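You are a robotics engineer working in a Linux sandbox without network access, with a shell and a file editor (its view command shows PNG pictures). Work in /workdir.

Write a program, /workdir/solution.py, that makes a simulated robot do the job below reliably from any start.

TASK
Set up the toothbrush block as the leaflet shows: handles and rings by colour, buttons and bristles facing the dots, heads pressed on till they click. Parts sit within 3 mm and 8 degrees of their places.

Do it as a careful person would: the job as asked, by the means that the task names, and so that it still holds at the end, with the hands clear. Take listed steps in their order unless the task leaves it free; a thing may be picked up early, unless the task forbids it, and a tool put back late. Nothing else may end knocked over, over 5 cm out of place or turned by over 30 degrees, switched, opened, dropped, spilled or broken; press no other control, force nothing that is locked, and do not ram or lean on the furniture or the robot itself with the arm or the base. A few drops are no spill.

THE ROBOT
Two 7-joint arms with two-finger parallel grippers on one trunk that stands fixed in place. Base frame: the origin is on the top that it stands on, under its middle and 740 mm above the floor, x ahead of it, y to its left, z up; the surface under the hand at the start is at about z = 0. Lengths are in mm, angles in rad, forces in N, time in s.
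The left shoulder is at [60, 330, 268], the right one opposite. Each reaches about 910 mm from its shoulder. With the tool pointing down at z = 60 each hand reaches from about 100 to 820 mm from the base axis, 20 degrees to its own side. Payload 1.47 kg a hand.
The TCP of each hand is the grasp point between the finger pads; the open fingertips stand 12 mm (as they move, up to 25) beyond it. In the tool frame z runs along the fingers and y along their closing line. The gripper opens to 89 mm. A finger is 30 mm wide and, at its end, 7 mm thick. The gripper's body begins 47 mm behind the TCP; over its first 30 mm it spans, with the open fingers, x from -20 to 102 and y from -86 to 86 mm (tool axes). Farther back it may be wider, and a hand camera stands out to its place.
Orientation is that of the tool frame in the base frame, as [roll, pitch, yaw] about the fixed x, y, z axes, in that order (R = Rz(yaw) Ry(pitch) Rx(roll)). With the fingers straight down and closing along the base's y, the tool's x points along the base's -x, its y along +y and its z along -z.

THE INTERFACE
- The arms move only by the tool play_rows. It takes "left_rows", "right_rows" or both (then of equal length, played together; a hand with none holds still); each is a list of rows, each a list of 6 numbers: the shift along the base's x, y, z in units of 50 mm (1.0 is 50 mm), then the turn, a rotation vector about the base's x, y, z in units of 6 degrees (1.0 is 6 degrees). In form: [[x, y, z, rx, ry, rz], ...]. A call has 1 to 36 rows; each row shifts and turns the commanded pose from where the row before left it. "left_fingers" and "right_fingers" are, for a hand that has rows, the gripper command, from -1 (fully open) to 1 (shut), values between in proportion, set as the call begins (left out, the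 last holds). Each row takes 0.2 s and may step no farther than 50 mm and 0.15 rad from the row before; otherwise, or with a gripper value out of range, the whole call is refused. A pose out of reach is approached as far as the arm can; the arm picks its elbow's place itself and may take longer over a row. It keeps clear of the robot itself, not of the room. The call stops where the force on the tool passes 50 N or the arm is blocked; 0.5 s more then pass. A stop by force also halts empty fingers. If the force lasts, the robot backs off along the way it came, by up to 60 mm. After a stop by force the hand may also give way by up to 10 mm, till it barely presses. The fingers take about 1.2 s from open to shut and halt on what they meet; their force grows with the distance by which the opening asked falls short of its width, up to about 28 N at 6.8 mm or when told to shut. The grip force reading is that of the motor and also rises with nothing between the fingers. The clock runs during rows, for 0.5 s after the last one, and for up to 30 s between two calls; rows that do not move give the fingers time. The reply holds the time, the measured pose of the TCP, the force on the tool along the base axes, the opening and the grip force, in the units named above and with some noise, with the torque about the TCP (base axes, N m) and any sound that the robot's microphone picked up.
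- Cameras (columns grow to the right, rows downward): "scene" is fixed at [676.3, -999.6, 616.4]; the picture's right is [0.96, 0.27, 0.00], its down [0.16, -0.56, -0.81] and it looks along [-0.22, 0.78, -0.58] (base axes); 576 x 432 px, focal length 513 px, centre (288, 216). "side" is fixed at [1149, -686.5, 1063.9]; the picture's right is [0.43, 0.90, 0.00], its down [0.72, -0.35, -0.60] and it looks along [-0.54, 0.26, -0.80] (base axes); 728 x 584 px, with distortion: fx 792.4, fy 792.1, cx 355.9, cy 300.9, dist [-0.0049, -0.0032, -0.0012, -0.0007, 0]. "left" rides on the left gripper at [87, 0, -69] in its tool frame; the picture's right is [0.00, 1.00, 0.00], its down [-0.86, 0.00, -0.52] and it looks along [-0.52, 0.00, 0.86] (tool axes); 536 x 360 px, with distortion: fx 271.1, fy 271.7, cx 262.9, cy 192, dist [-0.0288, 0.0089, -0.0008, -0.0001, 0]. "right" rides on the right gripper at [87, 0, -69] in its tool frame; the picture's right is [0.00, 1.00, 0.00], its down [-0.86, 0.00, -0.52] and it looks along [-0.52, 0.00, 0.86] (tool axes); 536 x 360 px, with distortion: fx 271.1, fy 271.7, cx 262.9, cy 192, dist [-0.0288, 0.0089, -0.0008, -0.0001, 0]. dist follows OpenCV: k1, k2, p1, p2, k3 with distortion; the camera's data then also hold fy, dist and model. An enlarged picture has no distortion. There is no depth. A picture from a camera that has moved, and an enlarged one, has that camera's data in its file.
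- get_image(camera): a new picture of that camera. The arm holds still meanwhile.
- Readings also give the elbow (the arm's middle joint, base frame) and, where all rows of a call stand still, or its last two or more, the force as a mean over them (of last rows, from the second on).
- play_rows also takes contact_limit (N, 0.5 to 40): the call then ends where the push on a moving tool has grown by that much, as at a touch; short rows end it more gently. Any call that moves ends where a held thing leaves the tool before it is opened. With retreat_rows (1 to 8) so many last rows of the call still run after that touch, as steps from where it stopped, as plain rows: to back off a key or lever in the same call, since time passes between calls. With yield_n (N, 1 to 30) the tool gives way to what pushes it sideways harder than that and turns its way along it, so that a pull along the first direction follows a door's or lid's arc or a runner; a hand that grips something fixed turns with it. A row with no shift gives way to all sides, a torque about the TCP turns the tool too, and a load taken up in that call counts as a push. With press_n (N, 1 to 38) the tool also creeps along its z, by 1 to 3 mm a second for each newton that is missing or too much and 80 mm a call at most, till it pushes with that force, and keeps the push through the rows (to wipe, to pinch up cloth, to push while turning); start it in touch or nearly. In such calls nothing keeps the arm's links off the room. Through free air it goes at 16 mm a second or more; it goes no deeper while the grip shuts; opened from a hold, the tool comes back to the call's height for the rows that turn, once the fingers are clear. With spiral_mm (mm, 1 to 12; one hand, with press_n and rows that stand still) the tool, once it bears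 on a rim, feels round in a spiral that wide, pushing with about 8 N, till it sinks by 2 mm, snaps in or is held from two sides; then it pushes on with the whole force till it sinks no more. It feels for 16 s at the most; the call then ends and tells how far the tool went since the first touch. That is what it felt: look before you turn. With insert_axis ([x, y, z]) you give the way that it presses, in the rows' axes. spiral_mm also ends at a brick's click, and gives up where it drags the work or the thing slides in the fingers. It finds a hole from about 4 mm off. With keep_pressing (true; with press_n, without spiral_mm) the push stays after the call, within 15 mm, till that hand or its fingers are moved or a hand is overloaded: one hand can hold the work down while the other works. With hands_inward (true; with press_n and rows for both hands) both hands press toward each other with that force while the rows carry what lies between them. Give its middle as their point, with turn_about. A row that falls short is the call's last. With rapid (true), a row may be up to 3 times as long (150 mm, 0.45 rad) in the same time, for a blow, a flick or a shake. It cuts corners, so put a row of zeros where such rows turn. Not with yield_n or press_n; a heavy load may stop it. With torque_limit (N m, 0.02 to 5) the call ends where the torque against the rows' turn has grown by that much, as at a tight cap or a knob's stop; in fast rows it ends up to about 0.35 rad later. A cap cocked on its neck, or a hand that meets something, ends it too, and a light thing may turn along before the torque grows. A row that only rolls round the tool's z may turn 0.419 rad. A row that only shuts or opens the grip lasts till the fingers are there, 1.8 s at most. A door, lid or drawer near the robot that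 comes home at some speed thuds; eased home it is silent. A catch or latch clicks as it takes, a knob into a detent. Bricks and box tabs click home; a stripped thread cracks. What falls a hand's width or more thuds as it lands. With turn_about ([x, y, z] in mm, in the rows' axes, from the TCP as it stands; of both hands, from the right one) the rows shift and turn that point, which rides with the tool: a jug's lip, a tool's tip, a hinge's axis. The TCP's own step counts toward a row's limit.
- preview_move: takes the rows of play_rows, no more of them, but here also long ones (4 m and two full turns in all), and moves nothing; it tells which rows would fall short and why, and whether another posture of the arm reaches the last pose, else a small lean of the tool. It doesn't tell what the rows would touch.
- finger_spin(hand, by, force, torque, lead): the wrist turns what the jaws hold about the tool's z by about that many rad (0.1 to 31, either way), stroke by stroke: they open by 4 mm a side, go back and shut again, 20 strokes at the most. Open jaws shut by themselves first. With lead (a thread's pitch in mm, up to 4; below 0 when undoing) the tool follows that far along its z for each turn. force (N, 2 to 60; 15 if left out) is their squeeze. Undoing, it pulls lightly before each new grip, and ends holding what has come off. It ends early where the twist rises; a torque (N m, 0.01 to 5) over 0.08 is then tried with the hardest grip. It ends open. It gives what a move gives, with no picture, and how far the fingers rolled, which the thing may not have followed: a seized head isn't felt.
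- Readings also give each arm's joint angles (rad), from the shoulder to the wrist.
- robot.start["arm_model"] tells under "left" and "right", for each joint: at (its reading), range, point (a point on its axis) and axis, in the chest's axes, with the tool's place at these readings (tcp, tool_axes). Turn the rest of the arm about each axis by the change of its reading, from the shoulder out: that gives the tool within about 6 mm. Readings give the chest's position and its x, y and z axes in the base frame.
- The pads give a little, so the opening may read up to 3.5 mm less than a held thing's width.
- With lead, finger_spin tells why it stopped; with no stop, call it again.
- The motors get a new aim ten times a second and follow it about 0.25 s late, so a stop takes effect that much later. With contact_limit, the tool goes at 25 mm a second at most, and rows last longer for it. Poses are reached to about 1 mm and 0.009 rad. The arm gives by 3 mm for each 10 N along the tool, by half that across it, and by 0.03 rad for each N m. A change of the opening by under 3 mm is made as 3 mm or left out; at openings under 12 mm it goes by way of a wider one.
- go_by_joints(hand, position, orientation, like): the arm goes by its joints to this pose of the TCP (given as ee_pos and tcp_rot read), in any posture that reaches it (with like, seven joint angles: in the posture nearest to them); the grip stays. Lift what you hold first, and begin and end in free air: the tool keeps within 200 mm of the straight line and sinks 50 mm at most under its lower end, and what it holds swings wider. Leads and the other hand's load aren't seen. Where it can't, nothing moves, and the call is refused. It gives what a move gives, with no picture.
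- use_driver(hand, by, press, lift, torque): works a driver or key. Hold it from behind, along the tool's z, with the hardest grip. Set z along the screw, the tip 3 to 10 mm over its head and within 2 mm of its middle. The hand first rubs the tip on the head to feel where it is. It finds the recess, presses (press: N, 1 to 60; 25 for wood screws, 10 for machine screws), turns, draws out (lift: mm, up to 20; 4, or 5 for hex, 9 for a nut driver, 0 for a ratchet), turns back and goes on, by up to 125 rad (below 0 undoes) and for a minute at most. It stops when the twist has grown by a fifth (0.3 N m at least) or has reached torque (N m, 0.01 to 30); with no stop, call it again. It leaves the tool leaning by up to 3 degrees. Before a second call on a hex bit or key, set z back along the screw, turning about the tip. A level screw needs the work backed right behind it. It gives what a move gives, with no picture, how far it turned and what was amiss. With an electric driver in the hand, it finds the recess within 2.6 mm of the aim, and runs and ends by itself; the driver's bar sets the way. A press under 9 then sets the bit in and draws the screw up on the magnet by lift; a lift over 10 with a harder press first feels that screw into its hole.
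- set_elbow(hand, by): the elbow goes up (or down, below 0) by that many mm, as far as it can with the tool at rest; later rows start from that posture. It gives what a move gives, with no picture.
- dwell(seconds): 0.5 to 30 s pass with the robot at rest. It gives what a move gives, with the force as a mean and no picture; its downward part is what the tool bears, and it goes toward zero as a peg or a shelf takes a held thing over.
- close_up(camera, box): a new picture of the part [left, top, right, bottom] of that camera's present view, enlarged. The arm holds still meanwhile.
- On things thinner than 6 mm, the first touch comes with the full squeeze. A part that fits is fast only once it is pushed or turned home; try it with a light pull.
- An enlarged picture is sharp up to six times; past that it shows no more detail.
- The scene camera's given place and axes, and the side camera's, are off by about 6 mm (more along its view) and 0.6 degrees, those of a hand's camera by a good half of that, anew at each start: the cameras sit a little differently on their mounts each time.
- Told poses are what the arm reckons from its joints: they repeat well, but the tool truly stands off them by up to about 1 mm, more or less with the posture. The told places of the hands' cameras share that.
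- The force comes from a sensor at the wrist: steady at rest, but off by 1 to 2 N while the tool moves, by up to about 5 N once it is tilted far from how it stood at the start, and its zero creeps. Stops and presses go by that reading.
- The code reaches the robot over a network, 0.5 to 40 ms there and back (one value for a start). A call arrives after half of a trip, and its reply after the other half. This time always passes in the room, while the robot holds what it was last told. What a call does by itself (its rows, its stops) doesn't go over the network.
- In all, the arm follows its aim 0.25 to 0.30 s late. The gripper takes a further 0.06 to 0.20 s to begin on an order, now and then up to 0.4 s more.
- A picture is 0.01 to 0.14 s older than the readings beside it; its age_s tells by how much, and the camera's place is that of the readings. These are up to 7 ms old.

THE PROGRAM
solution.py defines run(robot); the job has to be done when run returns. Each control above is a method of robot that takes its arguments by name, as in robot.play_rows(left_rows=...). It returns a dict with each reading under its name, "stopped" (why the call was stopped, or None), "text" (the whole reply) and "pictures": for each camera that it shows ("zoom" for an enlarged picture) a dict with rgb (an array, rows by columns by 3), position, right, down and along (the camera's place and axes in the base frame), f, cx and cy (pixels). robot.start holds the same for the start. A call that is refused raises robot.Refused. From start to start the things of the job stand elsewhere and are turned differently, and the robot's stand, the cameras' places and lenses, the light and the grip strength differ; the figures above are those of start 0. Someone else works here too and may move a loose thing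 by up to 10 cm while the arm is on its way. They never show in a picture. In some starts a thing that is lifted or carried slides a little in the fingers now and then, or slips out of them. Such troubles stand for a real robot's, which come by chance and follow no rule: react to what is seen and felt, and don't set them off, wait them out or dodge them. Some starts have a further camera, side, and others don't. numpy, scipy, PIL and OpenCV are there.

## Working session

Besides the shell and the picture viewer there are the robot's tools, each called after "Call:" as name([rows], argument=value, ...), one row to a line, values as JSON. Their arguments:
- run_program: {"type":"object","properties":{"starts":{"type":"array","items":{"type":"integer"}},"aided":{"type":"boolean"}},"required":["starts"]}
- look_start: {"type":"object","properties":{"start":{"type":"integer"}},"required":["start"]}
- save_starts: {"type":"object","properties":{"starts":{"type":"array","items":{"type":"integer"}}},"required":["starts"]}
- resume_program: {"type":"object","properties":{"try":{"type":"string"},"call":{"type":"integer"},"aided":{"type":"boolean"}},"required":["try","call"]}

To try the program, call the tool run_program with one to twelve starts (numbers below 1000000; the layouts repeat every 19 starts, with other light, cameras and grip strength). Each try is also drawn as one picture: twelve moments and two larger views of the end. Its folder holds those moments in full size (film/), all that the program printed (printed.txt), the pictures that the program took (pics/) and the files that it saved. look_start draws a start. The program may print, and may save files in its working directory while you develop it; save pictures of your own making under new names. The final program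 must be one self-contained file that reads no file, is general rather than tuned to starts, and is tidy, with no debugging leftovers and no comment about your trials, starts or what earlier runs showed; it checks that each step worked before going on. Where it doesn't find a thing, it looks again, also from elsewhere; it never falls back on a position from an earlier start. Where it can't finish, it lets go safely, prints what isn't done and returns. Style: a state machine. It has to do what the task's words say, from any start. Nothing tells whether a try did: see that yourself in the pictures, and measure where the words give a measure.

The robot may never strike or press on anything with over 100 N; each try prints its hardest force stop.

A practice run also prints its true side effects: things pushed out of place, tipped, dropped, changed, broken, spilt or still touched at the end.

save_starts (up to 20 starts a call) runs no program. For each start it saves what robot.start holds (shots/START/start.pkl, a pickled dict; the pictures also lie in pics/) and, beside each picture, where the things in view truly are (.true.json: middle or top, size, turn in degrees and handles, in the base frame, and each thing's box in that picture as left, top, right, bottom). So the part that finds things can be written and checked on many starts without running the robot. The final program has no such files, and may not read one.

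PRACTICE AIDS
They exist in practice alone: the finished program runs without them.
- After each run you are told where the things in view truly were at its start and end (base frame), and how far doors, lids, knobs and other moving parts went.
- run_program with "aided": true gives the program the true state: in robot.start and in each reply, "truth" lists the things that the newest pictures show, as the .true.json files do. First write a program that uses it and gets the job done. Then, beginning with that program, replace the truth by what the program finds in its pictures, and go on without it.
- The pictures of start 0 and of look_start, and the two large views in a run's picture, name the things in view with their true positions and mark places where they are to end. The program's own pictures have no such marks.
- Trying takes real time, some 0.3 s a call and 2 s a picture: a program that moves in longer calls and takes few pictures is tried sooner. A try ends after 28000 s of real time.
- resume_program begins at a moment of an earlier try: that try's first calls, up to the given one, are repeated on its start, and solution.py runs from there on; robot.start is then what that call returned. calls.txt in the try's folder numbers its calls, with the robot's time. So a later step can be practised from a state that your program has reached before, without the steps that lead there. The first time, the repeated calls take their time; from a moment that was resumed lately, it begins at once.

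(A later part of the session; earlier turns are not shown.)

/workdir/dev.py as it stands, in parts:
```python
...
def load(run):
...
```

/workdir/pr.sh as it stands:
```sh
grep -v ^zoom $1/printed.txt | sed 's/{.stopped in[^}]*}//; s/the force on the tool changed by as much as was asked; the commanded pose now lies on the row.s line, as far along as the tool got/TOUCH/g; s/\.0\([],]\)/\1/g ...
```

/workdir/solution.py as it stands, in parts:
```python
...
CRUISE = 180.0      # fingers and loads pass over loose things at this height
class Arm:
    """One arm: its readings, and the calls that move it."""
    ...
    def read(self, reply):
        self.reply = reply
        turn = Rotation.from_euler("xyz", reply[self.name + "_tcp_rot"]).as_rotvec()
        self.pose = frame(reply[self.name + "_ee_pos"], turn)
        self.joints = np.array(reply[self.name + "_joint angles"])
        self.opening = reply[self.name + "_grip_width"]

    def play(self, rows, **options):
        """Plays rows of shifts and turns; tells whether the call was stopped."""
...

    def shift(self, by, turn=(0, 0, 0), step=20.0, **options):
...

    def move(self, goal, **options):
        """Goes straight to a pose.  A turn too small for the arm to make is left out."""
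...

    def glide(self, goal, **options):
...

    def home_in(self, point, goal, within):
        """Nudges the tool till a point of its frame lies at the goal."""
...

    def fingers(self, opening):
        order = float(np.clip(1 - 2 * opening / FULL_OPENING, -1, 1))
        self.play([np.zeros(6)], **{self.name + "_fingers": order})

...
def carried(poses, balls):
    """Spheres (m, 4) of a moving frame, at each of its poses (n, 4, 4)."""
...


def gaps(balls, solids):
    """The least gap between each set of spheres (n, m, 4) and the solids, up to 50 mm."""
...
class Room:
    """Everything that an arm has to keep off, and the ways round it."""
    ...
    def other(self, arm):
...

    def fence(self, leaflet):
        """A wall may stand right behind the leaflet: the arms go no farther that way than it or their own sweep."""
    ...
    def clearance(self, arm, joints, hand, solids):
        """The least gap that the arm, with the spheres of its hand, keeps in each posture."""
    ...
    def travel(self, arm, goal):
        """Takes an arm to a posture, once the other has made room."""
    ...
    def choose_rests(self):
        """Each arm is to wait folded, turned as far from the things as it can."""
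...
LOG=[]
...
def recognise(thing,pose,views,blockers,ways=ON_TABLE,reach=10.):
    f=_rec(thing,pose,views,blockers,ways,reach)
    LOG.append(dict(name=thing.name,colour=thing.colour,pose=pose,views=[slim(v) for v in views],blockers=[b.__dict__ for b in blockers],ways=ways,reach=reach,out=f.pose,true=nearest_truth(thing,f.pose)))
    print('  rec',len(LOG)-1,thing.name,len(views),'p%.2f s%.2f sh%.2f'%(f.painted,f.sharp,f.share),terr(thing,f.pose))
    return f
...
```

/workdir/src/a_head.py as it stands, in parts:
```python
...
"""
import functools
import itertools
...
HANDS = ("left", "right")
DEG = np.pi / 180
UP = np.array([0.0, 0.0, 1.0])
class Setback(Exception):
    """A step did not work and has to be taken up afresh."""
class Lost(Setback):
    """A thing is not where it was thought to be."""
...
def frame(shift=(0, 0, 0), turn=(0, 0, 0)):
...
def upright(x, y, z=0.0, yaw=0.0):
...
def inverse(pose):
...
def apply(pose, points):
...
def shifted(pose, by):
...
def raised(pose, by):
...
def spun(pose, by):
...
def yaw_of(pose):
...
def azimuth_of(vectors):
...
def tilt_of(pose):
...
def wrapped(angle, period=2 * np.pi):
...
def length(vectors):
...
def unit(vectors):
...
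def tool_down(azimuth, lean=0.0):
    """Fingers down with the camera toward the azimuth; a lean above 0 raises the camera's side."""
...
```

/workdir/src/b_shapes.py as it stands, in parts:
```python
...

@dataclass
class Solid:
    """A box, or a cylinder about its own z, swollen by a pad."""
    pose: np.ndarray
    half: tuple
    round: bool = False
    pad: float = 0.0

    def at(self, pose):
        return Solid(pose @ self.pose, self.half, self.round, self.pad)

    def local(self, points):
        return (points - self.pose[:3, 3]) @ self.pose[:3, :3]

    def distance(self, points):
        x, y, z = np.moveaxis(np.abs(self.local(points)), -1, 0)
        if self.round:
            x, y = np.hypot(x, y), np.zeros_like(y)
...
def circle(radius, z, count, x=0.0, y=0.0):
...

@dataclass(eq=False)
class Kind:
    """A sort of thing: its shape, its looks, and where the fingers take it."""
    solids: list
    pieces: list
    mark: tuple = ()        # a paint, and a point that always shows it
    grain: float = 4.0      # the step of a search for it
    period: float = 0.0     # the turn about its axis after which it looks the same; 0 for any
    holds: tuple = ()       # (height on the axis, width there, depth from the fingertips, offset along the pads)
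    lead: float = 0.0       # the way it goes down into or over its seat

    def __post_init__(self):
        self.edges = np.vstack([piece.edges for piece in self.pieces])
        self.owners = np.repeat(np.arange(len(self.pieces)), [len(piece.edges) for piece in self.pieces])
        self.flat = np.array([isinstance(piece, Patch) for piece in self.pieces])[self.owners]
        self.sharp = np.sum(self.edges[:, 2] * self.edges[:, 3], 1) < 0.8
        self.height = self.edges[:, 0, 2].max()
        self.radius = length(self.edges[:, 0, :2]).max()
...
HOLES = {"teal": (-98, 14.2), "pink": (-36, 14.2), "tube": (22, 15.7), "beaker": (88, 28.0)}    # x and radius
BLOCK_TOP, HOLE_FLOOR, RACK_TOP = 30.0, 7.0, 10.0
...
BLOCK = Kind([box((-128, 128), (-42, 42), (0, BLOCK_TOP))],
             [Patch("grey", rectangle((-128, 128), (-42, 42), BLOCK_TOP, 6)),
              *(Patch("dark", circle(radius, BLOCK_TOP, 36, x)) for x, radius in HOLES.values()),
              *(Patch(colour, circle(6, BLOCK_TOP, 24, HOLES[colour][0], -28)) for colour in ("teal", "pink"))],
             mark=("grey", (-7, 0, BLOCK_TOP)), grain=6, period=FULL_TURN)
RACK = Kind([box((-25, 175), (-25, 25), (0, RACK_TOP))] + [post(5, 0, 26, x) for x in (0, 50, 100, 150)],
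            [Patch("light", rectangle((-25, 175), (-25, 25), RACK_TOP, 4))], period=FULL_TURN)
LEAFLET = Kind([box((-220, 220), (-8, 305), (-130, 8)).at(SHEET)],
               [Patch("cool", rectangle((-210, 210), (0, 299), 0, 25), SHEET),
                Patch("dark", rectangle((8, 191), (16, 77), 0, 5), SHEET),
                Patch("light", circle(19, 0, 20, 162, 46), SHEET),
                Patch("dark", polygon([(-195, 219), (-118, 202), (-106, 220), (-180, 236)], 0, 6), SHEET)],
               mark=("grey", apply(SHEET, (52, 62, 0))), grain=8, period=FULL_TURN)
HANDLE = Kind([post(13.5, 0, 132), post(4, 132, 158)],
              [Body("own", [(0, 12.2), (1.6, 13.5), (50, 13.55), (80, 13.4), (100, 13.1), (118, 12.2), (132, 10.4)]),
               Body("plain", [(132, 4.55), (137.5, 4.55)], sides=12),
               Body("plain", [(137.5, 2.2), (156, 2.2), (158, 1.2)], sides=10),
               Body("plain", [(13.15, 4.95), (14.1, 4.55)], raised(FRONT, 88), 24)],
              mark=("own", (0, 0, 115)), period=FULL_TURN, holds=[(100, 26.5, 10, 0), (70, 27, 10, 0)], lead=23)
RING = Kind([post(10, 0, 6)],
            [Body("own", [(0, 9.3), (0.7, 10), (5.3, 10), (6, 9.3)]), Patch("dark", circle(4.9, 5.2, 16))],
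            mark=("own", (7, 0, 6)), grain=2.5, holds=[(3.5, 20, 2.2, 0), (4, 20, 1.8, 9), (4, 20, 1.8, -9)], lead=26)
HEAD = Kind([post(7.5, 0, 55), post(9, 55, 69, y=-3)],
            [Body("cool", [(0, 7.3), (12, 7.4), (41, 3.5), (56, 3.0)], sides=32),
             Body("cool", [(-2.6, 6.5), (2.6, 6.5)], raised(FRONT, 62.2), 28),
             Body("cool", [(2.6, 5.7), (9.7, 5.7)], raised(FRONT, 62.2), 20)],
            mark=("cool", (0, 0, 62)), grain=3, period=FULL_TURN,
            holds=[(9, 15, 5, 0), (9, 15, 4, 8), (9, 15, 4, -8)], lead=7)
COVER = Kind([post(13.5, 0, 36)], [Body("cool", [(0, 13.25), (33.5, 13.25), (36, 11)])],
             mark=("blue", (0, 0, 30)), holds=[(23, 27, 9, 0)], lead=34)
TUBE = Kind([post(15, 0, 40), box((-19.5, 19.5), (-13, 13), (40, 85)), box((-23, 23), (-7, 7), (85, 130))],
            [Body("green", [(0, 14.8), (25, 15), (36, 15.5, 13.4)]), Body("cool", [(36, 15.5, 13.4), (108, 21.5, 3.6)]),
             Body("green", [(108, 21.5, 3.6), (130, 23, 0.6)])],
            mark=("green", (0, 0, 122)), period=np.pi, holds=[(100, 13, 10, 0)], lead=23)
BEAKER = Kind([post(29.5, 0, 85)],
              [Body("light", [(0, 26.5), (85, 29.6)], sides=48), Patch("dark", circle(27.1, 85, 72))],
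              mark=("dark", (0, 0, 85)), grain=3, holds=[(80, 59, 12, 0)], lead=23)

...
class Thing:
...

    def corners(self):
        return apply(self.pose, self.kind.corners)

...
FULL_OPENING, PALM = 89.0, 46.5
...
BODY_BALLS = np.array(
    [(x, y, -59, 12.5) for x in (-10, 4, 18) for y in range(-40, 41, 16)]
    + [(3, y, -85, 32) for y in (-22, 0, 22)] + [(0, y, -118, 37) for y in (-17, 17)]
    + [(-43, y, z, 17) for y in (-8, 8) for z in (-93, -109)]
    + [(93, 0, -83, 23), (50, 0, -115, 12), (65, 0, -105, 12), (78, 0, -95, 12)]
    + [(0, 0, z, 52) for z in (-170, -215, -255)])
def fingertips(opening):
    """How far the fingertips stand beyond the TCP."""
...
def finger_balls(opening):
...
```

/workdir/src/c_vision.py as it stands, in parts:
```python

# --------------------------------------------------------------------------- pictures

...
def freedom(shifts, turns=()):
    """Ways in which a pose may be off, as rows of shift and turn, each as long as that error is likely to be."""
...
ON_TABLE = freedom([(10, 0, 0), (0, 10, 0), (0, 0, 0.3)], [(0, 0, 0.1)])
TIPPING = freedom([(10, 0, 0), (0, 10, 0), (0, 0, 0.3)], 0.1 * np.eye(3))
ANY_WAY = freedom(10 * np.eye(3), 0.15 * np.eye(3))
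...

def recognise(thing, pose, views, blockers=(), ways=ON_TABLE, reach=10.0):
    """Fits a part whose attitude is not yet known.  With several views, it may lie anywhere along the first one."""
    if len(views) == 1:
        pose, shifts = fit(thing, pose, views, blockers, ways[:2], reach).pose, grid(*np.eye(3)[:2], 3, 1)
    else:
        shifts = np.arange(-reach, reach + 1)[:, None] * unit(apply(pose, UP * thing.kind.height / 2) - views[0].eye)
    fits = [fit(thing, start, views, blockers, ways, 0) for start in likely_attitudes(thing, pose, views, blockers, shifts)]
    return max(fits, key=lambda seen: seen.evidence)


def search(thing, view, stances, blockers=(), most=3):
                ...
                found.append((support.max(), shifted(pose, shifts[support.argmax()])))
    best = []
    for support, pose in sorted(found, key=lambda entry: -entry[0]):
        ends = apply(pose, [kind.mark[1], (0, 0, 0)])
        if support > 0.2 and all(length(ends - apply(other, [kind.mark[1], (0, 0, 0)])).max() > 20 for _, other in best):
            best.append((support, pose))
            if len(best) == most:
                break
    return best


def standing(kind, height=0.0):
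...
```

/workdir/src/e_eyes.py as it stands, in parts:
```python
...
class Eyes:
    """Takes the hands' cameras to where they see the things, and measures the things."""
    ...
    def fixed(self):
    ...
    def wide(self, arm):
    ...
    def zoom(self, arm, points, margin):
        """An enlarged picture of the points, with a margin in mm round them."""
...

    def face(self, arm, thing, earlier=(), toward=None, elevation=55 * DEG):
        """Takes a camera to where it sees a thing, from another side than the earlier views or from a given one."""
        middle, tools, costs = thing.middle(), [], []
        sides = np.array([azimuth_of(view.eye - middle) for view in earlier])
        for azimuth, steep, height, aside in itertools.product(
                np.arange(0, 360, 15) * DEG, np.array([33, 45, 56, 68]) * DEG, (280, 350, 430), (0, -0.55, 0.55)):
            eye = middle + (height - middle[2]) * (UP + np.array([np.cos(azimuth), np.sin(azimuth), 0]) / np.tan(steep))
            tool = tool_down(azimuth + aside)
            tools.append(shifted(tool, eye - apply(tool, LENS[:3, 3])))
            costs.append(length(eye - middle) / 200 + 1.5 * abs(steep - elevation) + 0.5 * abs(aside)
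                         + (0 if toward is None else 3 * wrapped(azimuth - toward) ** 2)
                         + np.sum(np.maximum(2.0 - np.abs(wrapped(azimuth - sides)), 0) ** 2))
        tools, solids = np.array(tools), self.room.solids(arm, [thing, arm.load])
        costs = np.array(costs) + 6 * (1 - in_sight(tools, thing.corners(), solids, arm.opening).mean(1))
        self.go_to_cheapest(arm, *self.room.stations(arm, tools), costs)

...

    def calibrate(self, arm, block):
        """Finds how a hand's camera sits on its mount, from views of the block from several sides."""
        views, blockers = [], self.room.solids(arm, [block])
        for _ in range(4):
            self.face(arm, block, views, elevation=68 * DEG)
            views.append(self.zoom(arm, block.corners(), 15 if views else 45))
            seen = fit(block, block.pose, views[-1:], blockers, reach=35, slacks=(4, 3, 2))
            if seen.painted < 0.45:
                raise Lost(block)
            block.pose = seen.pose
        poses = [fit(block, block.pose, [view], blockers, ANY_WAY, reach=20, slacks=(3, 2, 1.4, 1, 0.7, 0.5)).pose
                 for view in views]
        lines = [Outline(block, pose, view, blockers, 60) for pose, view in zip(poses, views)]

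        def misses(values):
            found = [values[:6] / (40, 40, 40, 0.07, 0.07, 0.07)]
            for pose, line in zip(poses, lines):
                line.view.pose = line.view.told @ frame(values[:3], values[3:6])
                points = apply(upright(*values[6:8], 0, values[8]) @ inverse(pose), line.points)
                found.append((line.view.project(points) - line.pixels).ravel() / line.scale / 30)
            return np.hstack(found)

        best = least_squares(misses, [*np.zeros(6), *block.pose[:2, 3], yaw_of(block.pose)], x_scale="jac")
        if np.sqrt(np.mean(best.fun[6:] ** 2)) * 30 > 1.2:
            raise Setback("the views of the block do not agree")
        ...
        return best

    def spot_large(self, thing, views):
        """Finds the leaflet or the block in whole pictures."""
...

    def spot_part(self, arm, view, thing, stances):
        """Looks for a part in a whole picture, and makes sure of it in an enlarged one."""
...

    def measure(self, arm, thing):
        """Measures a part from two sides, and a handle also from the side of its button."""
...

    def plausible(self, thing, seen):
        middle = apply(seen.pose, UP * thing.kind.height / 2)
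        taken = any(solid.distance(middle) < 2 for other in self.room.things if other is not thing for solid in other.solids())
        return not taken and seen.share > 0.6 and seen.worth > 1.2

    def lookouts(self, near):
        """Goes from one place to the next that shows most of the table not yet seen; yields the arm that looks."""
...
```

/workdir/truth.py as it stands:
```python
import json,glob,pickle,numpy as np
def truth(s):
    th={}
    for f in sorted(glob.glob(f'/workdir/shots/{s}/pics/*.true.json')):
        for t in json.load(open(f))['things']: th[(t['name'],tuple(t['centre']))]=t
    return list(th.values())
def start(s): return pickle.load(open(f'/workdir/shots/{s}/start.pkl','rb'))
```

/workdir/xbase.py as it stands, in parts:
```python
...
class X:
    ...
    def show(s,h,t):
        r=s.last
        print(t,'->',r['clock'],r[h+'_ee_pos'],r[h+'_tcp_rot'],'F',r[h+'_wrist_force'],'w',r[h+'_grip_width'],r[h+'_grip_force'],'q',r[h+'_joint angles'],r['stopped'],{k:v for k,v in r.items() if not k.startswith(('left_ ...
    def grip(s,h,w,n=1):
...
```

```bash
cd /workdir; python3 - <<'E'
from truth import *
for s in range(19): print([(s,t['name'],t['centre'],t['tilt']) for t in truth(s) if t['tilt']],end='')
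s=open('src/b_shapes.py').read()
s=s.replace('''@dataclass(eq=False)
class Kind:''','''@dataclass
class Hold:
    """A way to take a part: a point of its axis lies between the pads."""
    height: float       # of that point
    width: float        # of the part there
    depth: float        # from the fingertips to that point
    offset: float = 0   # of that point along the tool's x
    side: float = None  # the one azimuth, with its opposite, that the tool's x may have

    def grips(self, azimuths, lean):
        """Tool poses in the part's frame."""
        back = frame((-self.offset, 0, self.depth - fingertips(self.width)))
        return np.array([raised(tool_down(azimuth, lean), self.height) @ back for azimuth in azimuths])


@dataclass(eq=False)
class Kind:''')
s=s.replace("    holds: tuple = ()       # (height on the axis, width there, depth from the fingertips, offset along the pads)\n","    holds: tuple = ()       # the best one first\n")
s=s.replace(" holds=[(100, 26.5, 10, 0), (70, 27, 10, 0)], lead=23)"," lead=23,\n              holds=[Hold(100, 26.5, 10), Hold(108, 26, 10), Hold(85, 27, 8, 6), Hold(85, 27, 8, -6)])")
s=s.replace(" holds=[(3.5, 20, 2.2, 0), (4, 20, 1.8, 9), (4, 20, 1.8, -9)], lead=26)"," lead=26,\n            holds=[Hold(3, 20, 5), Hold(3, 20, 1.7), Hold(4, 20, 1.8, 9), Hold(4, 20, 1.8, -9)])")
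s=s.replace("holds=[(9, 15, 5, 0), (9, 15, 4, 8), (9, 15, 4, -8)], lead=7)","holds=[Hold(9, 15, 5), Hold(9, 15, 3.5, 10), Hold(9, 15, 3.5, -10)], lead=7)")
s=s.replace("holds=[(23, 27, 9, 0)]","holds=[Hold(22, 27, 9), Hold(22, 27, 8, 6), Hold(22, 27, 8, -6)]")
s=s.replace(" holds=[(100, 13, 10, 0)], lead=23)"," lead=23,\n            holds=[Hold(100, 12, 10, side=0), Hold(118, 7, 10, side=0),\n                   Hold(62, 36, 6, 8, np.pi / 2), Hold(62, 36, 6, -8, np.pi / 2)])")
s=s.replace("holds=[(80, 59, 12, 0)]","holds=[Hold(78, 59, 12), Hold(62, 58, 12)]")
s=s.replace('''    def corners(self):''','''    def lowest(self, pose):
        return apply(pose, self.kind.edges[::3, 0])[:, 2].min()

    def corners(self):''')
open('src/b_shapes.py','w').write(s)

s=open('src/c_vision.py').read()
s+='''

def fallen(kind):
    """The stances of a part that lies on its side or stands on its head."""
    centred, resting = frame(-UP * kind.height / 2), kind.solids[0].half[0]
    ways = circle(np.pi / 2, 0, 8 + int(1.6 * kind.height / kind.grain))
    lying = [spun(frame(UP * resting, way) @ centred, azimuth_of(way)) for way in ways]
    return lying + [frame(UP * kind.height, (np.pi, 0, 0))] * (kind in (COVER, BEAKER))


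def settled(thing, pose):
    """A measured pose without the slight tilt and height that are only noise."""
    middle, half = apply(pose, UP * thing.kind.height / 2), thing.kind.height / 2
    if tilt_of(pose) > (9 if thing.kind is RING else 4) * DEG:
        return pose
    level = min((0, HOLE_FLOOR, RACK_TOP, BLOCK_TOP), key=lambda z: abs(middle[2] - half - z))
    return upright(*middle[:2], level if abs(middle[2] - half - level) < 2.5 else middle[2] - half, yaw_of(pose))
'''
open('src/c_vision.py','w').write(s)

s=open('src/e_eyes.py').read()
old=s[s.index('    def measure'):s.index('    def plausible')]
new='''    def spot_rack(self, arm, rack, heads):
        """The rack runs on from the two heads on its first pegs, one way or the other."""
        ends = [head.pose[:3, 3] for head in heads]
        if abs(length(ends[1] - ends[0]) - 50) < 6:
            guesses = [upright(*a[:2], 0, azimuth_of(b - a)) for a, b in (ends, ends[::-1])]
            self.face(arm, heads[0], toward=yaw_of(guesses[0]) + np.array([-0.5, 0.5]) * np.pi, elevation=68 * DEG)
            view, blockers = self.wide(arm), self.room.solids(arm)
            rack.pose = max((fit(rack, guess, [view], blockers, reach=0) for guess in guesses), key=lambda seen: seen.sharp).pose

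    def measure(self, arm, thing):
        """The pose of a part as seen from two sides, and for a handle also from the side of its button."""
        blockers, views, seen = self.room.solids(arm, [thing]), [], None
        self.face(arm, thing)
        while True:
            views.append(self.zoom(arm, thing.corners(), 16))
            seen = recognise(thing, thing.pose, views, blockers, ANY_WAY if seen else TIPPING, 2 if len(views) > 2 else 16)
            if seen.worth < 0.85:
                raise Lost(thing)
            thing.pose, front = seen.pose, azimuth_of(-seen.pose[:3, 1])
            askew = min(abs(wrapped(azimuth_of(view.eye - thing.middle()) - front)) for view in views)
            if len(views) == 1:
                self.face(arm, thing, views)
            elif thing.kind is HANDLE and askew > 50 * DEG and len(views) < 5:
                self.face(arm, thing, toward=[front], elevation=40 * DEG)
            else:
                return seen.pose

    def touch_up(self, arm, thing):
        """Corrects a thing's place from where the camera is now."""
        view = self.zoom(arm, thing.corners(), 10)
        seen = fit(thing, thing.pose, [view], self.room.solids(arm, [thing]), ON_TABLE[:2], 6)
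        if seen.share > 0.4:
            if seen.worth < 0.85 or length(seen.pose[:3, 3] - thing.pose[:3, 3]) > 5:
                raise Lost(thing)
            thing.pose = seen.pose

    def see_load(self, arm, base, mouth, felt):
        """Finds how a held part sits in the fingers and, in the same picture, where its base is."""
        part = arm.load
        part.pose = arm.pose @ arm.load_pose
        views = [self.zoom(arm, np.vstack([part.corners(), mouth]), 12)]
        if part.kind.height > 80:
            views.append(self.zoom(arm, np.array([part.pose[:3, 3], mouth]), 40))
        (ahead, across, _), axis = arm.pose[:3, :3].T, part.pose[:3, 2]
        slip, drift = (0.02, 1.0) if felt else (3.0, 0.03)
        ways = freedom([across, slip * axis, drift * unit(np.cross(across, axis))], [0.01 * across, 0.003 * ahead, 0.004 * axis])
        seen = fit(part, part.pose, views, (), ways, 2 if felt else min(part.kind.height / 3, 16))
        if seen.sharp > 0.3:
            part.pose, arm.load_pose = seen.pose, inverse(arm.pose) @ seen.pose
        if base:
            seen = fit(base, base.pose, views, self.room.solids(arm, [base]), ON_TABLE[:2] / 10, 4)
            if seen.share > 0.15 and seen.sharp < 0.3:
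                raise Lost(base)
            base.pose = seen.pose

'''
s=s.replace(old,new)
s=s.replace("earlier=(), toward=None,","earlier=(), toward=(),").replace("+ (0 if toward is None else 3 * wrapped(azimuth - toward) ** 2)","+ 3 * min((wrapped(azimuth - side) ** 2 for side in toward), default=0)")
s=s.replace("seen.share > 0.6 and","seen.share > 0.7 and").replace("        return best\n","")
open('src/e_eyes.py','w').write(s)
E
cat > src/f_plan.py <<'E'


# --------------------------------------------------------------------------- planning grips

@dataclass
class Plan:
    cost: float
    arm: Arm
    hold: Hold
    grip: np.ndarray        # the tool's pose in the part's frame
    over_part: np.ndarray   # the postures from which the hand goes straight down
    over_goal: np.ndarray
    base: Thing             # None where the part is only set down on the table, to be taken anew
    seat: np.ndarray        # the part's goal in the frame of that base

    @property
    def goal(self):
        return self.base.pose @ self.seat if self.base else self.seat

    @property
    def opening(self):
        return self.hold.width + FINGER_PLAY


FINGER_PLAY = 13.0
AZIMUTHS = np.arange(0, 360, 10) * DEG
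LEANS = np.array([0, 12, -12, 24, -24, 35, -35, 45, -45, 55, -55]) * DEG


class Planner:
    """Chooses grips that leave room for the hand both where a part is and where it goes."""

    def __init__(self, room):
        self.room = room

    def descents(self, arm, tools, opening, rise, floor, without, beside=()):
        """What it costs to go straight down to each tool pose, and the postures to start from.

        The fingers have to stay over the floor.  They may enclose the solids named as beside them.
        """
        solids, fingers = self.room.solids(arm, without), finger_balls(opening)
        taller = [solid for solid in solids if solid.pose[2, 3] + np.abs(solid.pose[2, :3]) @ solid.half > floor + 1]
        tips, body = carried(tools, fingers), carried(tools, BODY_BALLS)
        spare = np.where((tips[..., 2] - tips[..., 3]).min(1) > floor + 0.9, 50.0, 0.0)
        spare = np.minimum.reduce([spare, (body[..., 2] - body[..., 3]).min(1), 10 * gaps(body, beside)])
        for height in np.cumsum([0, 6, 7, 8, 10, 12, 14, 16, 18, 20, 22, 24, 26]):
            still = spare > 2
            poses = raised(tools[still], min(height, rise))
            spare[still] = np.minimum.reduce([spare[still], gaps(carried(poses, fingers), taller),
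                                              gaps(carried(poses, BODY_BALLS), taller) - 2])
        costs, postures, still = np.full(len(tools), np.inf), np.zeros((len(tools), 7)), spare > 2
        if still.any():
            low, usable = arm.postures(tools[still])
            high, also = arm.postures(raised(tools[still], rise), low)
            usable &= also & (np.abs(high - low).max(1) < 0.9)
            for joints in (low, high):
                usable &= self.room.clearance(arm, joints, BODY_BALLS, taller) > 3
            strain = 2 * np.maximum(np.abs(low[:, 6]) - 2.2, 0) + 2 * np.maximum(0.95 - high[:, 3], 0) + 0.05 * np.abs(low[:, 6])
            costs[still] = np.where(usable, 10 / np.minimum(spare[still], 25) + strain, np.inf)
            postures[still] = high
        return costs, postures

    def stack(self, base):
        """The things on one toothbrush."""
        return [thing for thing in self.room.things if thing.base and thing.pose is not None
                and base.kind is not BLOCK and length((thing.pose - base.pose)[:2, 3]) < 8]

    def picks(self, arm, part):
        """Ways to take a part, the plainest first: a cost, the hold, the grips' lean and azimuths, the descents."""
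        tilt, floor = tilt_of(part.pose), part.lowest(part.pose)
        if tilt < 8 * DEG:
            fans = [(AZIMUTHS, 0.0)]
        else:
            fans = [(azimuth_of(part.pose[2:3, :3]), -tilt), (azimuth_of(-part.pose[2:3, :3]), tilt)]
        choices = itertools.product(enumerate(part.kind.holds), LEANS, fans)
        choices = [(0.4 * rank + 1.5 * (abs(lean) + abs(lean + own)) + lean ** 2 + (lean + own) ** 2, hold, lean + own, azimuths)
                   for (rank, hold), lean, (azimuths, own) in choices]
        for cost, hold, lean, azimuths in sorted(choices, key=lambda choice: choice[0]):
            if hold.side is not None:
                azimuths = azimuths[np.abs(wrapped(azimuths - hold.side, np.pi)) < (5 + 15 * (len(fans) > 1)) * DEG]
            if len(azimuths):
                costs, postures = self.descents(arm, part.pose @ hold.grips(azimuths, lean), hold.width + FINGER_PLAY,
                                                max(CRUISE - floor, 45), floor, self.stack(part), part.solids())
                if np.isfinite(costs).any():
                    yield cost, hold, lean, azimuths, costs, postures

    def to_seat(self, arm, part):
        """The best plan that takes a part straight to its place, or None."""
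        seat, best = raised(part.seat, CLICK_TRAVEL * (part.kind is HEAD)), None
        goal = part.base.pose @ seat
        for cost, hold, lean, azimuths, pick_costs, over_part in self.picks(arm, part):
            if best and best.cost < cost + 0.8:
                break
            if abs(lean) > 56 * DEG:
                continue
            others = azimuths[0] + AZIMUTHS
            costs, over_goal = self.descents(arm, goal @ hold.grips(others, lean), hold.width + FINGER_PLAY,
                                             max(CRUISE - goal[2, 3], part.kind.lead + 30), goal[2, 3],
                                             [part, *self.stack(part.base)])
            turns = others - azimuths[:, None]
            alike = np.abs(wrapped(turns, part.kind.period or 10 * DEG)) < DEG
            total = np.where(alike, cost + pick_costs[:, None] + costs, np.inf)
            i, j = np.unravel_index(total.argmin(), total.shape)
            if total[i, j] < (best.cost if best else np.inf):
                best = Plan(total[i, j], arm, hold, hold.grips(azimuths, lean)[i], over_part[i], over_goal[j],
                            part.base, spun(seat, turns[i, j]))
        return best

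    def to_table(self, arm, part, spots):
        """A plan that sets a part down at one of the spots, upright or nearer to that than it is, or None."""
        tilts = np.array([0, 20, 40] if part.kind is RING else [0, 90]) * DEG
        for cost, hold, lean, azimuths, pick_costs, over_part in self.picks(arm, part):
            i = pick_costs.argmin()
            grip = hold.grips(azimuths, lean)[i]
            for tilt, spot in itertools.product(tilts[tilts <= max(tilt_of(part.pose) - 10 * DEG, 0)], spots):
                if abs(abs(lean) - tilt) > 56 * DEG:
                    continue
                goals = np.array([tool_down(azimuth, lean - np.sign(lean) * tilt) for azimuth in AZIMUTHS]) @ inverse(grip)
                middles = goals[:, :3, 3] + goals[:, :3, 2] * part.kind.height / 2
                goals = shifted(goals, (spot - middles) * (1, 1, 0) - UP * part.lowest(goals[0]))
                costs, over_goal = self.descents(arm, goals @ grip, hold.width + FINGER_PLAY, CRUISE, 0, [part])
                if np.isfinite(costs[j := costs.argmin()]):
                    return Plan(cost + pick_costs[i] + costs[j], arm, hold, grip, over_part[i], over_goal[j], None, goals[j])
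        return None

    def free_spots(self, part, arm, block, leaflet):
        """Clear places on the table to both sides of the block, in easy reach of an arm."""
        along = [(x, y, 0) for x in range(-330, 331, 30) for y in range(-120, 121, 30)]
        spots = apply(upright(*block.pose[:2, 3], 8, yaw_of(leaflet.pose)), along)
        room = np.min([solid.distance(spots) for solid in self.room.solids(arm, [part])], 0)
        reach = length((spots - arm.chain.shoulder)[:, :2])
        worth = np.minimum(room, 95) - 0.1 * length(spots - part.middle()) - np.maximum(np.abs(reach - 420) - 150, 0)
        chosen = []
        for spot in spots[room > 40][np.argsort(-worth[room > 40])]:
            if all(length(spot - other) > 80 for other in chosen):
                chosen.append(spot)
        return chosen[:4]

    def to_press(self, arm, head):
        """The tool's pose with its palm on a head that is home, and the posture over it."""
        top = apply(head.base.pose @ head.seat, UP * (HEAD.height - PALM))
        tools = np.array([shifted(tool_down(azimuth), top) for azimuth in AZIMUTHS])
        costs, postures = self.descents(arm, tools, PRESS_OPENING, 115, BLOCK_TOP, self.stack(head.base))
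        if not np.isfinite(costs).any():
            raise Setback("there is no room to press the head on")
        return tools[costs.argmin()], postures[costs.argmin()]
E
cat > src/g_job.py <<'E'


# --------------------------------------------------------------------------- the job

SHOULDER, COLLAR_TOP, CLICK_TRAVEL, COVER_FOOT = 132.0, 137.5, 13.5, 35.0
PRESS_OPENING = 32.0


class State(enum.Enum):
    ORIENT = "orient"
    SURVEY = "survey"
    LOCATE = "locate"
    PLAN = "make_plan"
    PICK = "pick"
    PLACE = "place"
    CHECK = "check"
    PRESS = "press"
    REVIEW = "review"
    RECOVER = "recover"
    FINISH = "finish"
    END = None


class Job:
    """The state machine.  Each state is a method that returns the next state, or raises a Setback."""

    def __init__(self, robot):
        self.robot = robot
        self.leaflet, self.block, self.rack = Thing("leaflet", LEAFLET), Thing("block", BLOCK), Thing("rack", RACK)
        holes = {name: frame((x, 0, HOLE_FLOOR)) for name, (x, _) in HOLES.items()}
        handles = [Thing(f"{colour} handle", HANDLE, colour, self.block, holes[colour]) for colour in ("teal", "pink")]
        rings = [Thing(f"{on.colour} ring", RING, on.colour, on, frame(UP * SHOULDER)) for on in handles]
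        self.heads = [Thing(f"{on.colour} brush's head", HEAD, on.colour, on, frame(UP * COLLAR_TOP)) for on in handles]
        covers = [Thing(f"{on.colour} brush's cover", COVER, on.colour, on, frame(UP * COVER_FOOT)) for on in self.heads]
        others = [Thing(name, kind, "", self.block, holes[name]) for name, kind in (("tube", TUBE), ("beaker", BEAKER))]
        self.parts = handles + rings + self.heads + covers + others
        self.arms = [Arm(robot, name) for name in HANDS]
        self.room = Room(self.arms, [self.leaflet, self.block, self.rack, *self.parts])
        self.eyes, self.planner = Eyes(robot, self.room), Planner(self.room)
        self.part = self.plan = self.arm = None
        self.setbacks = 0

    def run(self):
        state = State.ORIENT
        while state is not State.END:
            try:
                state = getattr(self, state.value)()
            except (Setback, self.robot.Refused) as trouble:
                print(f"{state.name}: {trouble}")
                if isinstance(trouble, Lost):
                    self.forget(trouble.thing)
                self.setbacks += 1
                state = State.END if state is State.FINISH else State.RECOVER if self.setbacks < 8 else State.FINISH
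        undone = [part.name for part in self.parts if not part.done]
        print("Not done: " + ", ".join(undone) if undone else "The block is set up.")

    def forget(self, thing):
        """Marks a thing, and all that was set on it, as still to be found."""
        for part in self.parts:
            if part.base is thing and part.done:
                self.forget(part)
        if thing.pose is not None:
            thing.last_seen, thing.pose, thing.done = thing.pose, None, False

    def handiest(self, *things):
        """The arms, the one with the easiest reach to all of the things first."""
        def strain(arm):
            reach = length(np.array([thing.middle() - arm.chain.shoulder for thing in things])[:, :2])
            return np.maximum(reach, 1100 - 3 * reach).max() - 80 * arm.calibrated
        return sorted(self.arms, key=strain)

    def take_up(self, arm):
        self.arm = arm
        if not arm.calibrated:
            self.eyes.calibrate(arm, self.block)

    def orient(self):
        """Finds the leaflet and the block, and raises the hands over all that stands on the table."""
        for arm in self.arms:
            arm.glide(raised(arm.pose, max(350 - arm.pose[2, 3], 2)))
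        views = self.eyes.fixed() + [self.eyes.wide(arm) for arm in self.arms]
        for thing in (self.leaflet, self.block):
            if thing.pose is None:
                self.eyes.spot_large(thing, views)
            if thing.pose is None:
                raise Setback(f"the {thing.name} is not in sight")
        self.room.fence(self.leaflet)
        self.room.choose_rests()
        return State.SURVEY

    def survey(self):
        """Looks for every part whose place is not known."""
        self.take_up(self.handiest(self.block)[0])
        missing = sorted((part for part in self.parts if part.pose is None), key=lambda part: -part.kind.radius)
        if missing:
            near = self.block.pose if missing[0].last_seen is None else missing[0].last_seen
            for count, arm in enumerate(self.eyes.lookouts(near[:3, 3] * (1, 1, 0))):
                view = self.eyes.wide(arm)
                for part in missing:
                    stances = standing(part.kind, RACK_TOP * (part.kind is HEAD))
                    self.eyes.spot_part(arm, view, part, stances + fallen(part.kind) * (count > 3 or part.last_seen is not None))
                missing = [part for part in missing if part.pose is None]
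                if not missing:
                    break
            else:
                raise Setback("not found: " + ", ".join(part.name for part in missing))
            if self.rack.pose is None:
                self.eyes.spot_rack(self.handiest(*self.heads)[0], self.rack, self.heads)
            self.room.choose_rests()
        return State.LOCATE

    def locate(self):
        """Measures the part that the leaflet names next."""
        self.part = next((part for part in self.parts if not part.done), None)
        if self.part is None:
            return State.REVIEW
        self.part.attempts += 1
        if self.part.attempts > 8:
            return State.FINISH
        self.take_up(self.handiest(self.part, self.part.base)[0])
        self.part.pose = settled(self.part, self.eyes.measure(self.arm, self.part))
        return State.PLAN

    def make_plan(self):
        """Plans to take the part to its place or, failing that, to where it can be taken better."""
        arms = [self.arm, self.room.other(self.arm)]
        spots = self.planner.free_spots(self.part, self.handiest(self.block)[0], self.block, self.leaflet)
        plans = itertools.chain((self.planner.to_seat(arm, self.part) for arm in arms),
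                                (self.planner.to_table(arm, self.part, spots) for arm in arms))
        self.plan = next(filter(None, plans), None)
        if self.plan is None:
            raise Setback(f"there is no way to take the {self.part.name}")
        self.take_up(self.plan.arm)
        return State.PICK

    def pick(self):
        arm, part, plan = self.arm, self.part, self.plan
        self.room.travel(arm, plan.over_part)
        height = arm.pose[2, 3]
        arm.fingers(plan.opening)
        self.eyes.touch_up(arm, part)
        tips = carried((part.pose @ plan.grip)[None], finger_balls(plan.opening))[0]
        arm.glide(raised(part.pose @ plan.grip, part.corners()[:, 2].max() + 14 - tips[:, 2].min()), contact_limit=10)
        self.eyes.touch_up(arm, part)
        tool = part.pose @ plan.grip
        arm.glide(raised(tool, arm.pose[2, 3] - tool[2, 3]))
        arm.glide(raised(tool, 4), step=3, contact_limit=5)
        arm.home_in(np.zeros(3), tool[:3, 3] + 3 * UP, 0.6)
        arm.move(tool, step=0.6, contact_limit=4)
        load_pose = inverse(arm.pose) @ part.pose
        arm.fingers(0)
        if abs(arm.opening - plan.hold.width) > 5:
            raise Setback(f"the fingers closed to {arm.opening} mm on the {part.name}")
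        arm.load, arm.load_pose, part.last_seen = part, load_pose, part.pose
        arm.glide(raised(arm.pose, 30), step=5)
        arm.glide(raised(arm.pose, height - arm.pose[2, 3]))
        return State.PLACE

    def place(self):
        arm, part, plan = self.arm, self.part, self.plan
        self.room.travel(arm, plan.over_goal)
        if plan.base:
            self.insert()
        else:
            self.set_down(plan.goal)
        self.let_go()
        return State.CHECK if plan.base else State.LOCATE

    def insert(self):
        """Lines the held part up over its seat by sight and lowers it till it bears."""
        arm, lead, plan = self.arm, self.part.kind.lead, self.plan
        self.line_up(lead + 25)
        self.line_up(lead + 4)
        for aside in [np.zeros(3), np.zeros(3), *circle(1.2, 0, 5)]:
            foot = apply(arm.pose, arm.load_pose[:3, 3])
            over = foot[2] - plan.goal[2, 3]
            arm.home_in(arm.load_pose[:3, 3], plan.goal[:3, 3] + aside + over * UP, 0.35)
            arm.shift(-UP * (over + 4), step=1.0, contact_limit=8 if self.part.kind is HEAD else 4)
            short = apply(arm.pose, arm.load_pose[:3, 3])[2] - plan.goal[2, 3]
            if short < 2.5:
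                return
            arm.shift(2.5 * UP)
            self.eyes.see_load(arm, plan.base, plan.goal[:3, 3] + lead * UP, True)
        raise Setback(f"the {self.part.name} does not go into its seat")

    def line_up(self, height):
        arm, plan = self.arm, self.plan
        arm.glide(raised(plan.goal, height) @ inverse(arm.load_pose), contact_limit=8)
        self.eyes.see_load(arm, plan.base, plan.goal[:3, 3] + self.part.kind.lead * UP, False)

    def set_down(self, goal):
        arm = self.arm
        arm.glide(raised(goal, 30) @ inverse(arm.load_pose), contact_limit=8)
        self.eyes.see_load(arm, None, goal[:3, 3], False)
        arm.move(raised(goal, 8) @ inverse(arm.load_pose), step=3, contact_limit=4)
        arm.shift(-14 * UP, step=0.8, contact_limit=3)

    def let_go(self):
        """Opens the fingers and lifts the hand clear of what stands below it."""
        arm = self.arm
        if arm.load:
            arm.load.pose, arm.load = arm.pose @ arm.load_pose, None
        arm.fingers(max(arm.opening, self.plan.opening if self.plan else 0))
        tops = [CRUISE] + [part.corners()[:, 2].max() + 25 for part in self.parts if part.pose is not None]
        tips = carried(arm.pose[None], finger_balls(arm.opening))[0]
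        if (rise := max(tops) + 6 - tips[:, 2].min()) > 0:
            arm.shift(UP * min(rise, 25), step=4)
            arm.shift(UP * max(rise - 25, 1))
        arm.fingers(FULL_OPENING)

    def check(self):
        """Measures a part where it was put."""
        part = self.part
        pose, goal = self.eyes.measure(self.arm, part), part.base.pose @ part.seat
        part.pose = settled(part, pose)
        miss = apply(pose, UP * part.kind.height / 2) - apply(goal, UP * part.kind.height / 2)
        turn = wrapped(yaw_of(pose) - yaw_of(self.block.pose), part.kind.period) if part.kind.period else 0
        if length(miss[:2]) > 2.6 or abs(turn) > 4.5 * DEG or tilt_of(pose) > 7 * DEG:
            return State.PLAN
        if part.kind is HEAD and miss[2] > 1.5:
            return State.PRESS
        part.done = abs(miss[2]) < 2.5
        self.setbacks = 0
        return State.LOCATE

    def press(self):
        """Pushes a head down with the palm, harder each time, till it clicks."""
        arm, head = self.arm, self.part
        home, over = self.planner.to_press(arm, head)
        self.room.travel(arm, over)
        arm.fingers(PRESS_OPENING)
        self.eyes.touch_up(arm, head)
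        home[:2, 3] = head.pose[:2, 3]
        arm.glide(raised(home, arm.pose[2, 3] - home[2, 3]))
        arm.glide(raised(home, CLICK_TRAVEL + 8), contact_limit=6)
        for force in (12, 20, 27, 33, 38, 38):
            arm.home_in(np.zeros(3), np.append(home[:2, 3], arm.pose[2, 3]), 0.5)
            arm.shift(-UP * (arm.pose[2, 3] - home[2, 3] + 2), step=1.2, contact_limit=3)
            arm.play(np.zeros((8, 6)), press_n=force)
            clicked = "heard" in arm.reply
            arm.shift(3 * UP)
            if clicked:
                break
        head.pose = raised(head.pose, (head.base.pose @ head.seat - head.pose)[2, 3])
        self.let_go()
        return State.CHECK

    def review(self):
        return State.FINISH

    def recover(self):
        """Puts back what the hand still holds, gets it clear and takes stock."""
        if self.arm is not None:
            arm = self.arm
            if arm.load:
                arm.fingers(0)
                if arm.opening < 2.5:
                    arm.load.pose = arm.pose @ arm.load_pose
                    self.forget(arm.load)
                    arm.load = None
                else:
                    arm.shift(UP * max(CRUISE + 60 - arm.load.lowest(arm.pose @ arm.load_pose), 1))
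                    self.room.travel(arm, self.plan.over_part)
                    self.set_down(arm.load.last_seen)
            self.let_go()
        return State.ORIENT if self.block.pose is None or self.leaflet.pose is None else State.SURVEY

    def finish(self):
        self.recover()
        return State.END


def run(robot):
    Job(robot).run()
E
sed -i 's/^import functools/import enum\nimport functools/' src/a_head.py
cat > x_dev.py <<'E'


import pickle, traceback, sys
TRUTH={}; LOG=[]; CALLS=[0]; T0=time.time()
def nearest_truth(thing,pose):
    key=thing.name.split()[-1]
    c=[t for L in TRUTH.values() for t in L if t['name'].endswith(key) and (key not in('handle','ring') or t['name'].startswith(thing.colour))]
    return min(c,key=lambda t:length(np.array(t['centre'])-apply(pose,UP*thing.kind.height/2))) if c else None
def terr(thing,pose):
    t=nearest_truth(thing,pose); m=apply(pose,(0,-1.*(thing.kind is HEAD),thing.kind.height/2))
    if t is None: return '@%s y%.1f t%.1f'%(' '.join('%.1f'%x for x in m),yaw_of(pose)/DEG,tilt_of(pose)/DEG)
    return 'err %s y%.1f t%.1f/%s'%(' '.join('%.1f'%x for x in m-t['centre']), wrapped(yaw_of(pose)-t['yaw']*DEG,thing.kind.period or 1e-9)/DEG, tilt_of(pose)/DEG,t['tilt'])
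class Spy:
    def __init__(s,r): s.r=r; s.start=r.start; s.Refused=r.Refused; s.note(r.start)
    def note(s,rep):
        for n in {t['name'] for t in rep.get('truth',())}: TRUTH[n]=[t for t in rep['truth'] if t['name']==n]
    def __getattr__(s,n):
        def f(**k):
            rep=getattr(s.r,n)(**k); s.note(rep); CALLS[0]+=1
            if 'clock' in rep:
                h=k.get('hand') or ('left' if 'left_rows' in k else 'right')
                x={a[:70]:str(b)[:90] for a,b in rep.items() if not a.startswith(('left_','right_','chest','stopped')) and 'allow' not in a and a not in('text','truth','pictures','clock')}
                if x or rep['stopped'] or 'press_n' in k or k.get(h+'_fingers')==1:
                    print('    #%d'%CALLS[0],sys._getframe(3).f_code.co_name,{a:b for a,b in k.items() if a in('contact_limit','press_n')} or '',rep[h+'_ee_pos'],'F',rep[h+'_wrist_force'],'w',rep[h+'_grip_width'],(rep['stopped'] or '').replace('the force on the tool changed by as much as was asked','TOUCH').split('; the commanded')[0],x or '')
            return rep
        return f
def slim(v):
    return {k:x for k,x in v.__dict__.items() if k not in('tones','paints','fingers')}|{'fingers':[f.__dict__ for f in v.fingers]}
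def spy_fit(fn):
    def g(thing,pose,views,blockers=(),ways=ON_TABLE,reach=8.,**k):
        f=fn(thing,pose,views,blockers,ways,reach,**k); by=sys._getframe(1).f_code.co_name
        if by not in('recognise','spot_large','calibrate'):
            LOG.append(dict(name=thing.name,colour=thing.colour,by=by,pose=pose,views=[slim(v) for v in views],blockers=[b.__dict__ for b in blockers],ways=ways,reach=reach,out=f.pose,truth=nearest_truth(thing,f.pose)))
            print('  [%d] #%d'%(len(LOG)-1,CALLS[0]),by,thing.name.replace("brush's ",''),len(views),'p%.2f s%.2f sh%.2f'%(f.painted,f.sharp,f.share),'d',*(f.pose-pose)[:3,3].round(1),terr(thing,f.pose))
        return f
    return g
fit=spy_fit(fit); recognise=spy_fit(recognise)
def spy_state(n):
    fn=getattr(Job,n)
    def g(self):
        print(n.upper(),self.part.name if self.part else '','#%d'%CALLS[0],'%ds'%(time.time()-T0)); r=fn(self)
        if n=='make_plan' and self.plan:
            p=self.plan; print('  plan',p.arm.name,'%.1f'%p.cost,tuple(p.hold.__dict__.values()),'lean %.0f'%(180-tilt_of(p.grip)/DEG),p.over_part.round(1),p.over_goal.round(1),'' if p.base else 'RELAY %s'%p.goal[:3,3].round())
        if n=='check' and self.part.pose is not None:
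            P=inverse(self.part.base.pose@self.part.seat)@self.part.pose; print('  seat',P[:3,3].round(1),'y%.1f'%(yaw_of(P)/DEG),r)
        return r
    setattr(Job,n,g)
for st in State:
    if st.value: spy_state(st.value)
def run(robot):
    try: Job(Spy(robot)).run()
    except Exception: print(traceback.format_exc())
    pickle.dump(LOG,open('log.pkl','wb')); print(' '*3000)
E
cat > build.sh <<'E'
cd /workdir; cat src/[a-y]_*.py $1 > solution.py; python3 -c "import solution"
E
sh build.sh x_dev.py
```

```text
[][][][][][][][(7, 'pink marker ring', [42.0, 69.0, 9.0], 55)][][][][][][][][][][][]
```

Call:
run_program(starts=[0], aided=true)

```text
start 0: the program ran to its end; ended at 1035 s after 677 calls; force stops 0; side effects: none; picture: runs/012_start0/film.png
truly, at the start (base frame, mm): toothbrush block middle [425.0, -259.0, 15.0], turned -46.0 degrees; teal toothbrush handle middle [275.0, -232.0, 79.0], turned -19.0 degrees; teal marker ring middle [673.0, -488.0, 3.0], turned -168.0 degrees; brush cover middle [617.0, -299.0, 18.0], turned -72.0 degrees; pink toothbrush handle middle [178.0, -194.0, 79.0], turned -92.0 degrees; pink marker ring middle [703.0, -529.0, 3.0], turned 134.0 degrees; brush cover middle [749.0, -458.0, 18.0], turned 25.0 degrees; rinsing beaker middle [318.0, -379.0, 43.0], turned -4.0 degrees; mint toothpaste tube middle [442.0, -113.0, 65.0], turned -166.0 degrees; brush head middle [505.0, -421.0, 44.0], turned -75.0 degrees; brush head middle [541.0, -457.0, 44.0], turned -10.0 degrees; leaflet middle [599.0, -25.0, 133.0], turned -46.0 degrees
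truly, at the end (base frame, mm): toothbrush block middle [425.0, -259.0, 15.0], turned -46.0 degrees; teal toothbrush handle middle [357.0, -189.0, 86.0], turned -51.0 degrees; teal marker ring middle [357.0, -189.0, 142.0], turned -92.0 degrees; brush cover middle [617.0, -299.0, 18.0], turned -72.0 degrees; pink toothbrush handle middle [399.0, -233.0, 86.0], turned -39.0 degrees; pink marker ring middle [399.0, -233.0, 142.0], turned 139.0 degrees; brush cover middle [749.0, -458.0, 18.0], turned 25.0 degrees; rinsing beaker middle [318.0, -379.0, 43.0], turned -4.0 degrees; mint toothpaste tube middle [442.0, -113.0, 65.0], turned -166.0 degrees; brush head middle [505.0, -421.0, 44.0], turned -75.0 degrees; brush head middle [541.0, -457.0, 44.0], turned -10.0 degrees; leaflet middle [599.0, -25.0, 133.0], turned -46.0 degrees
```

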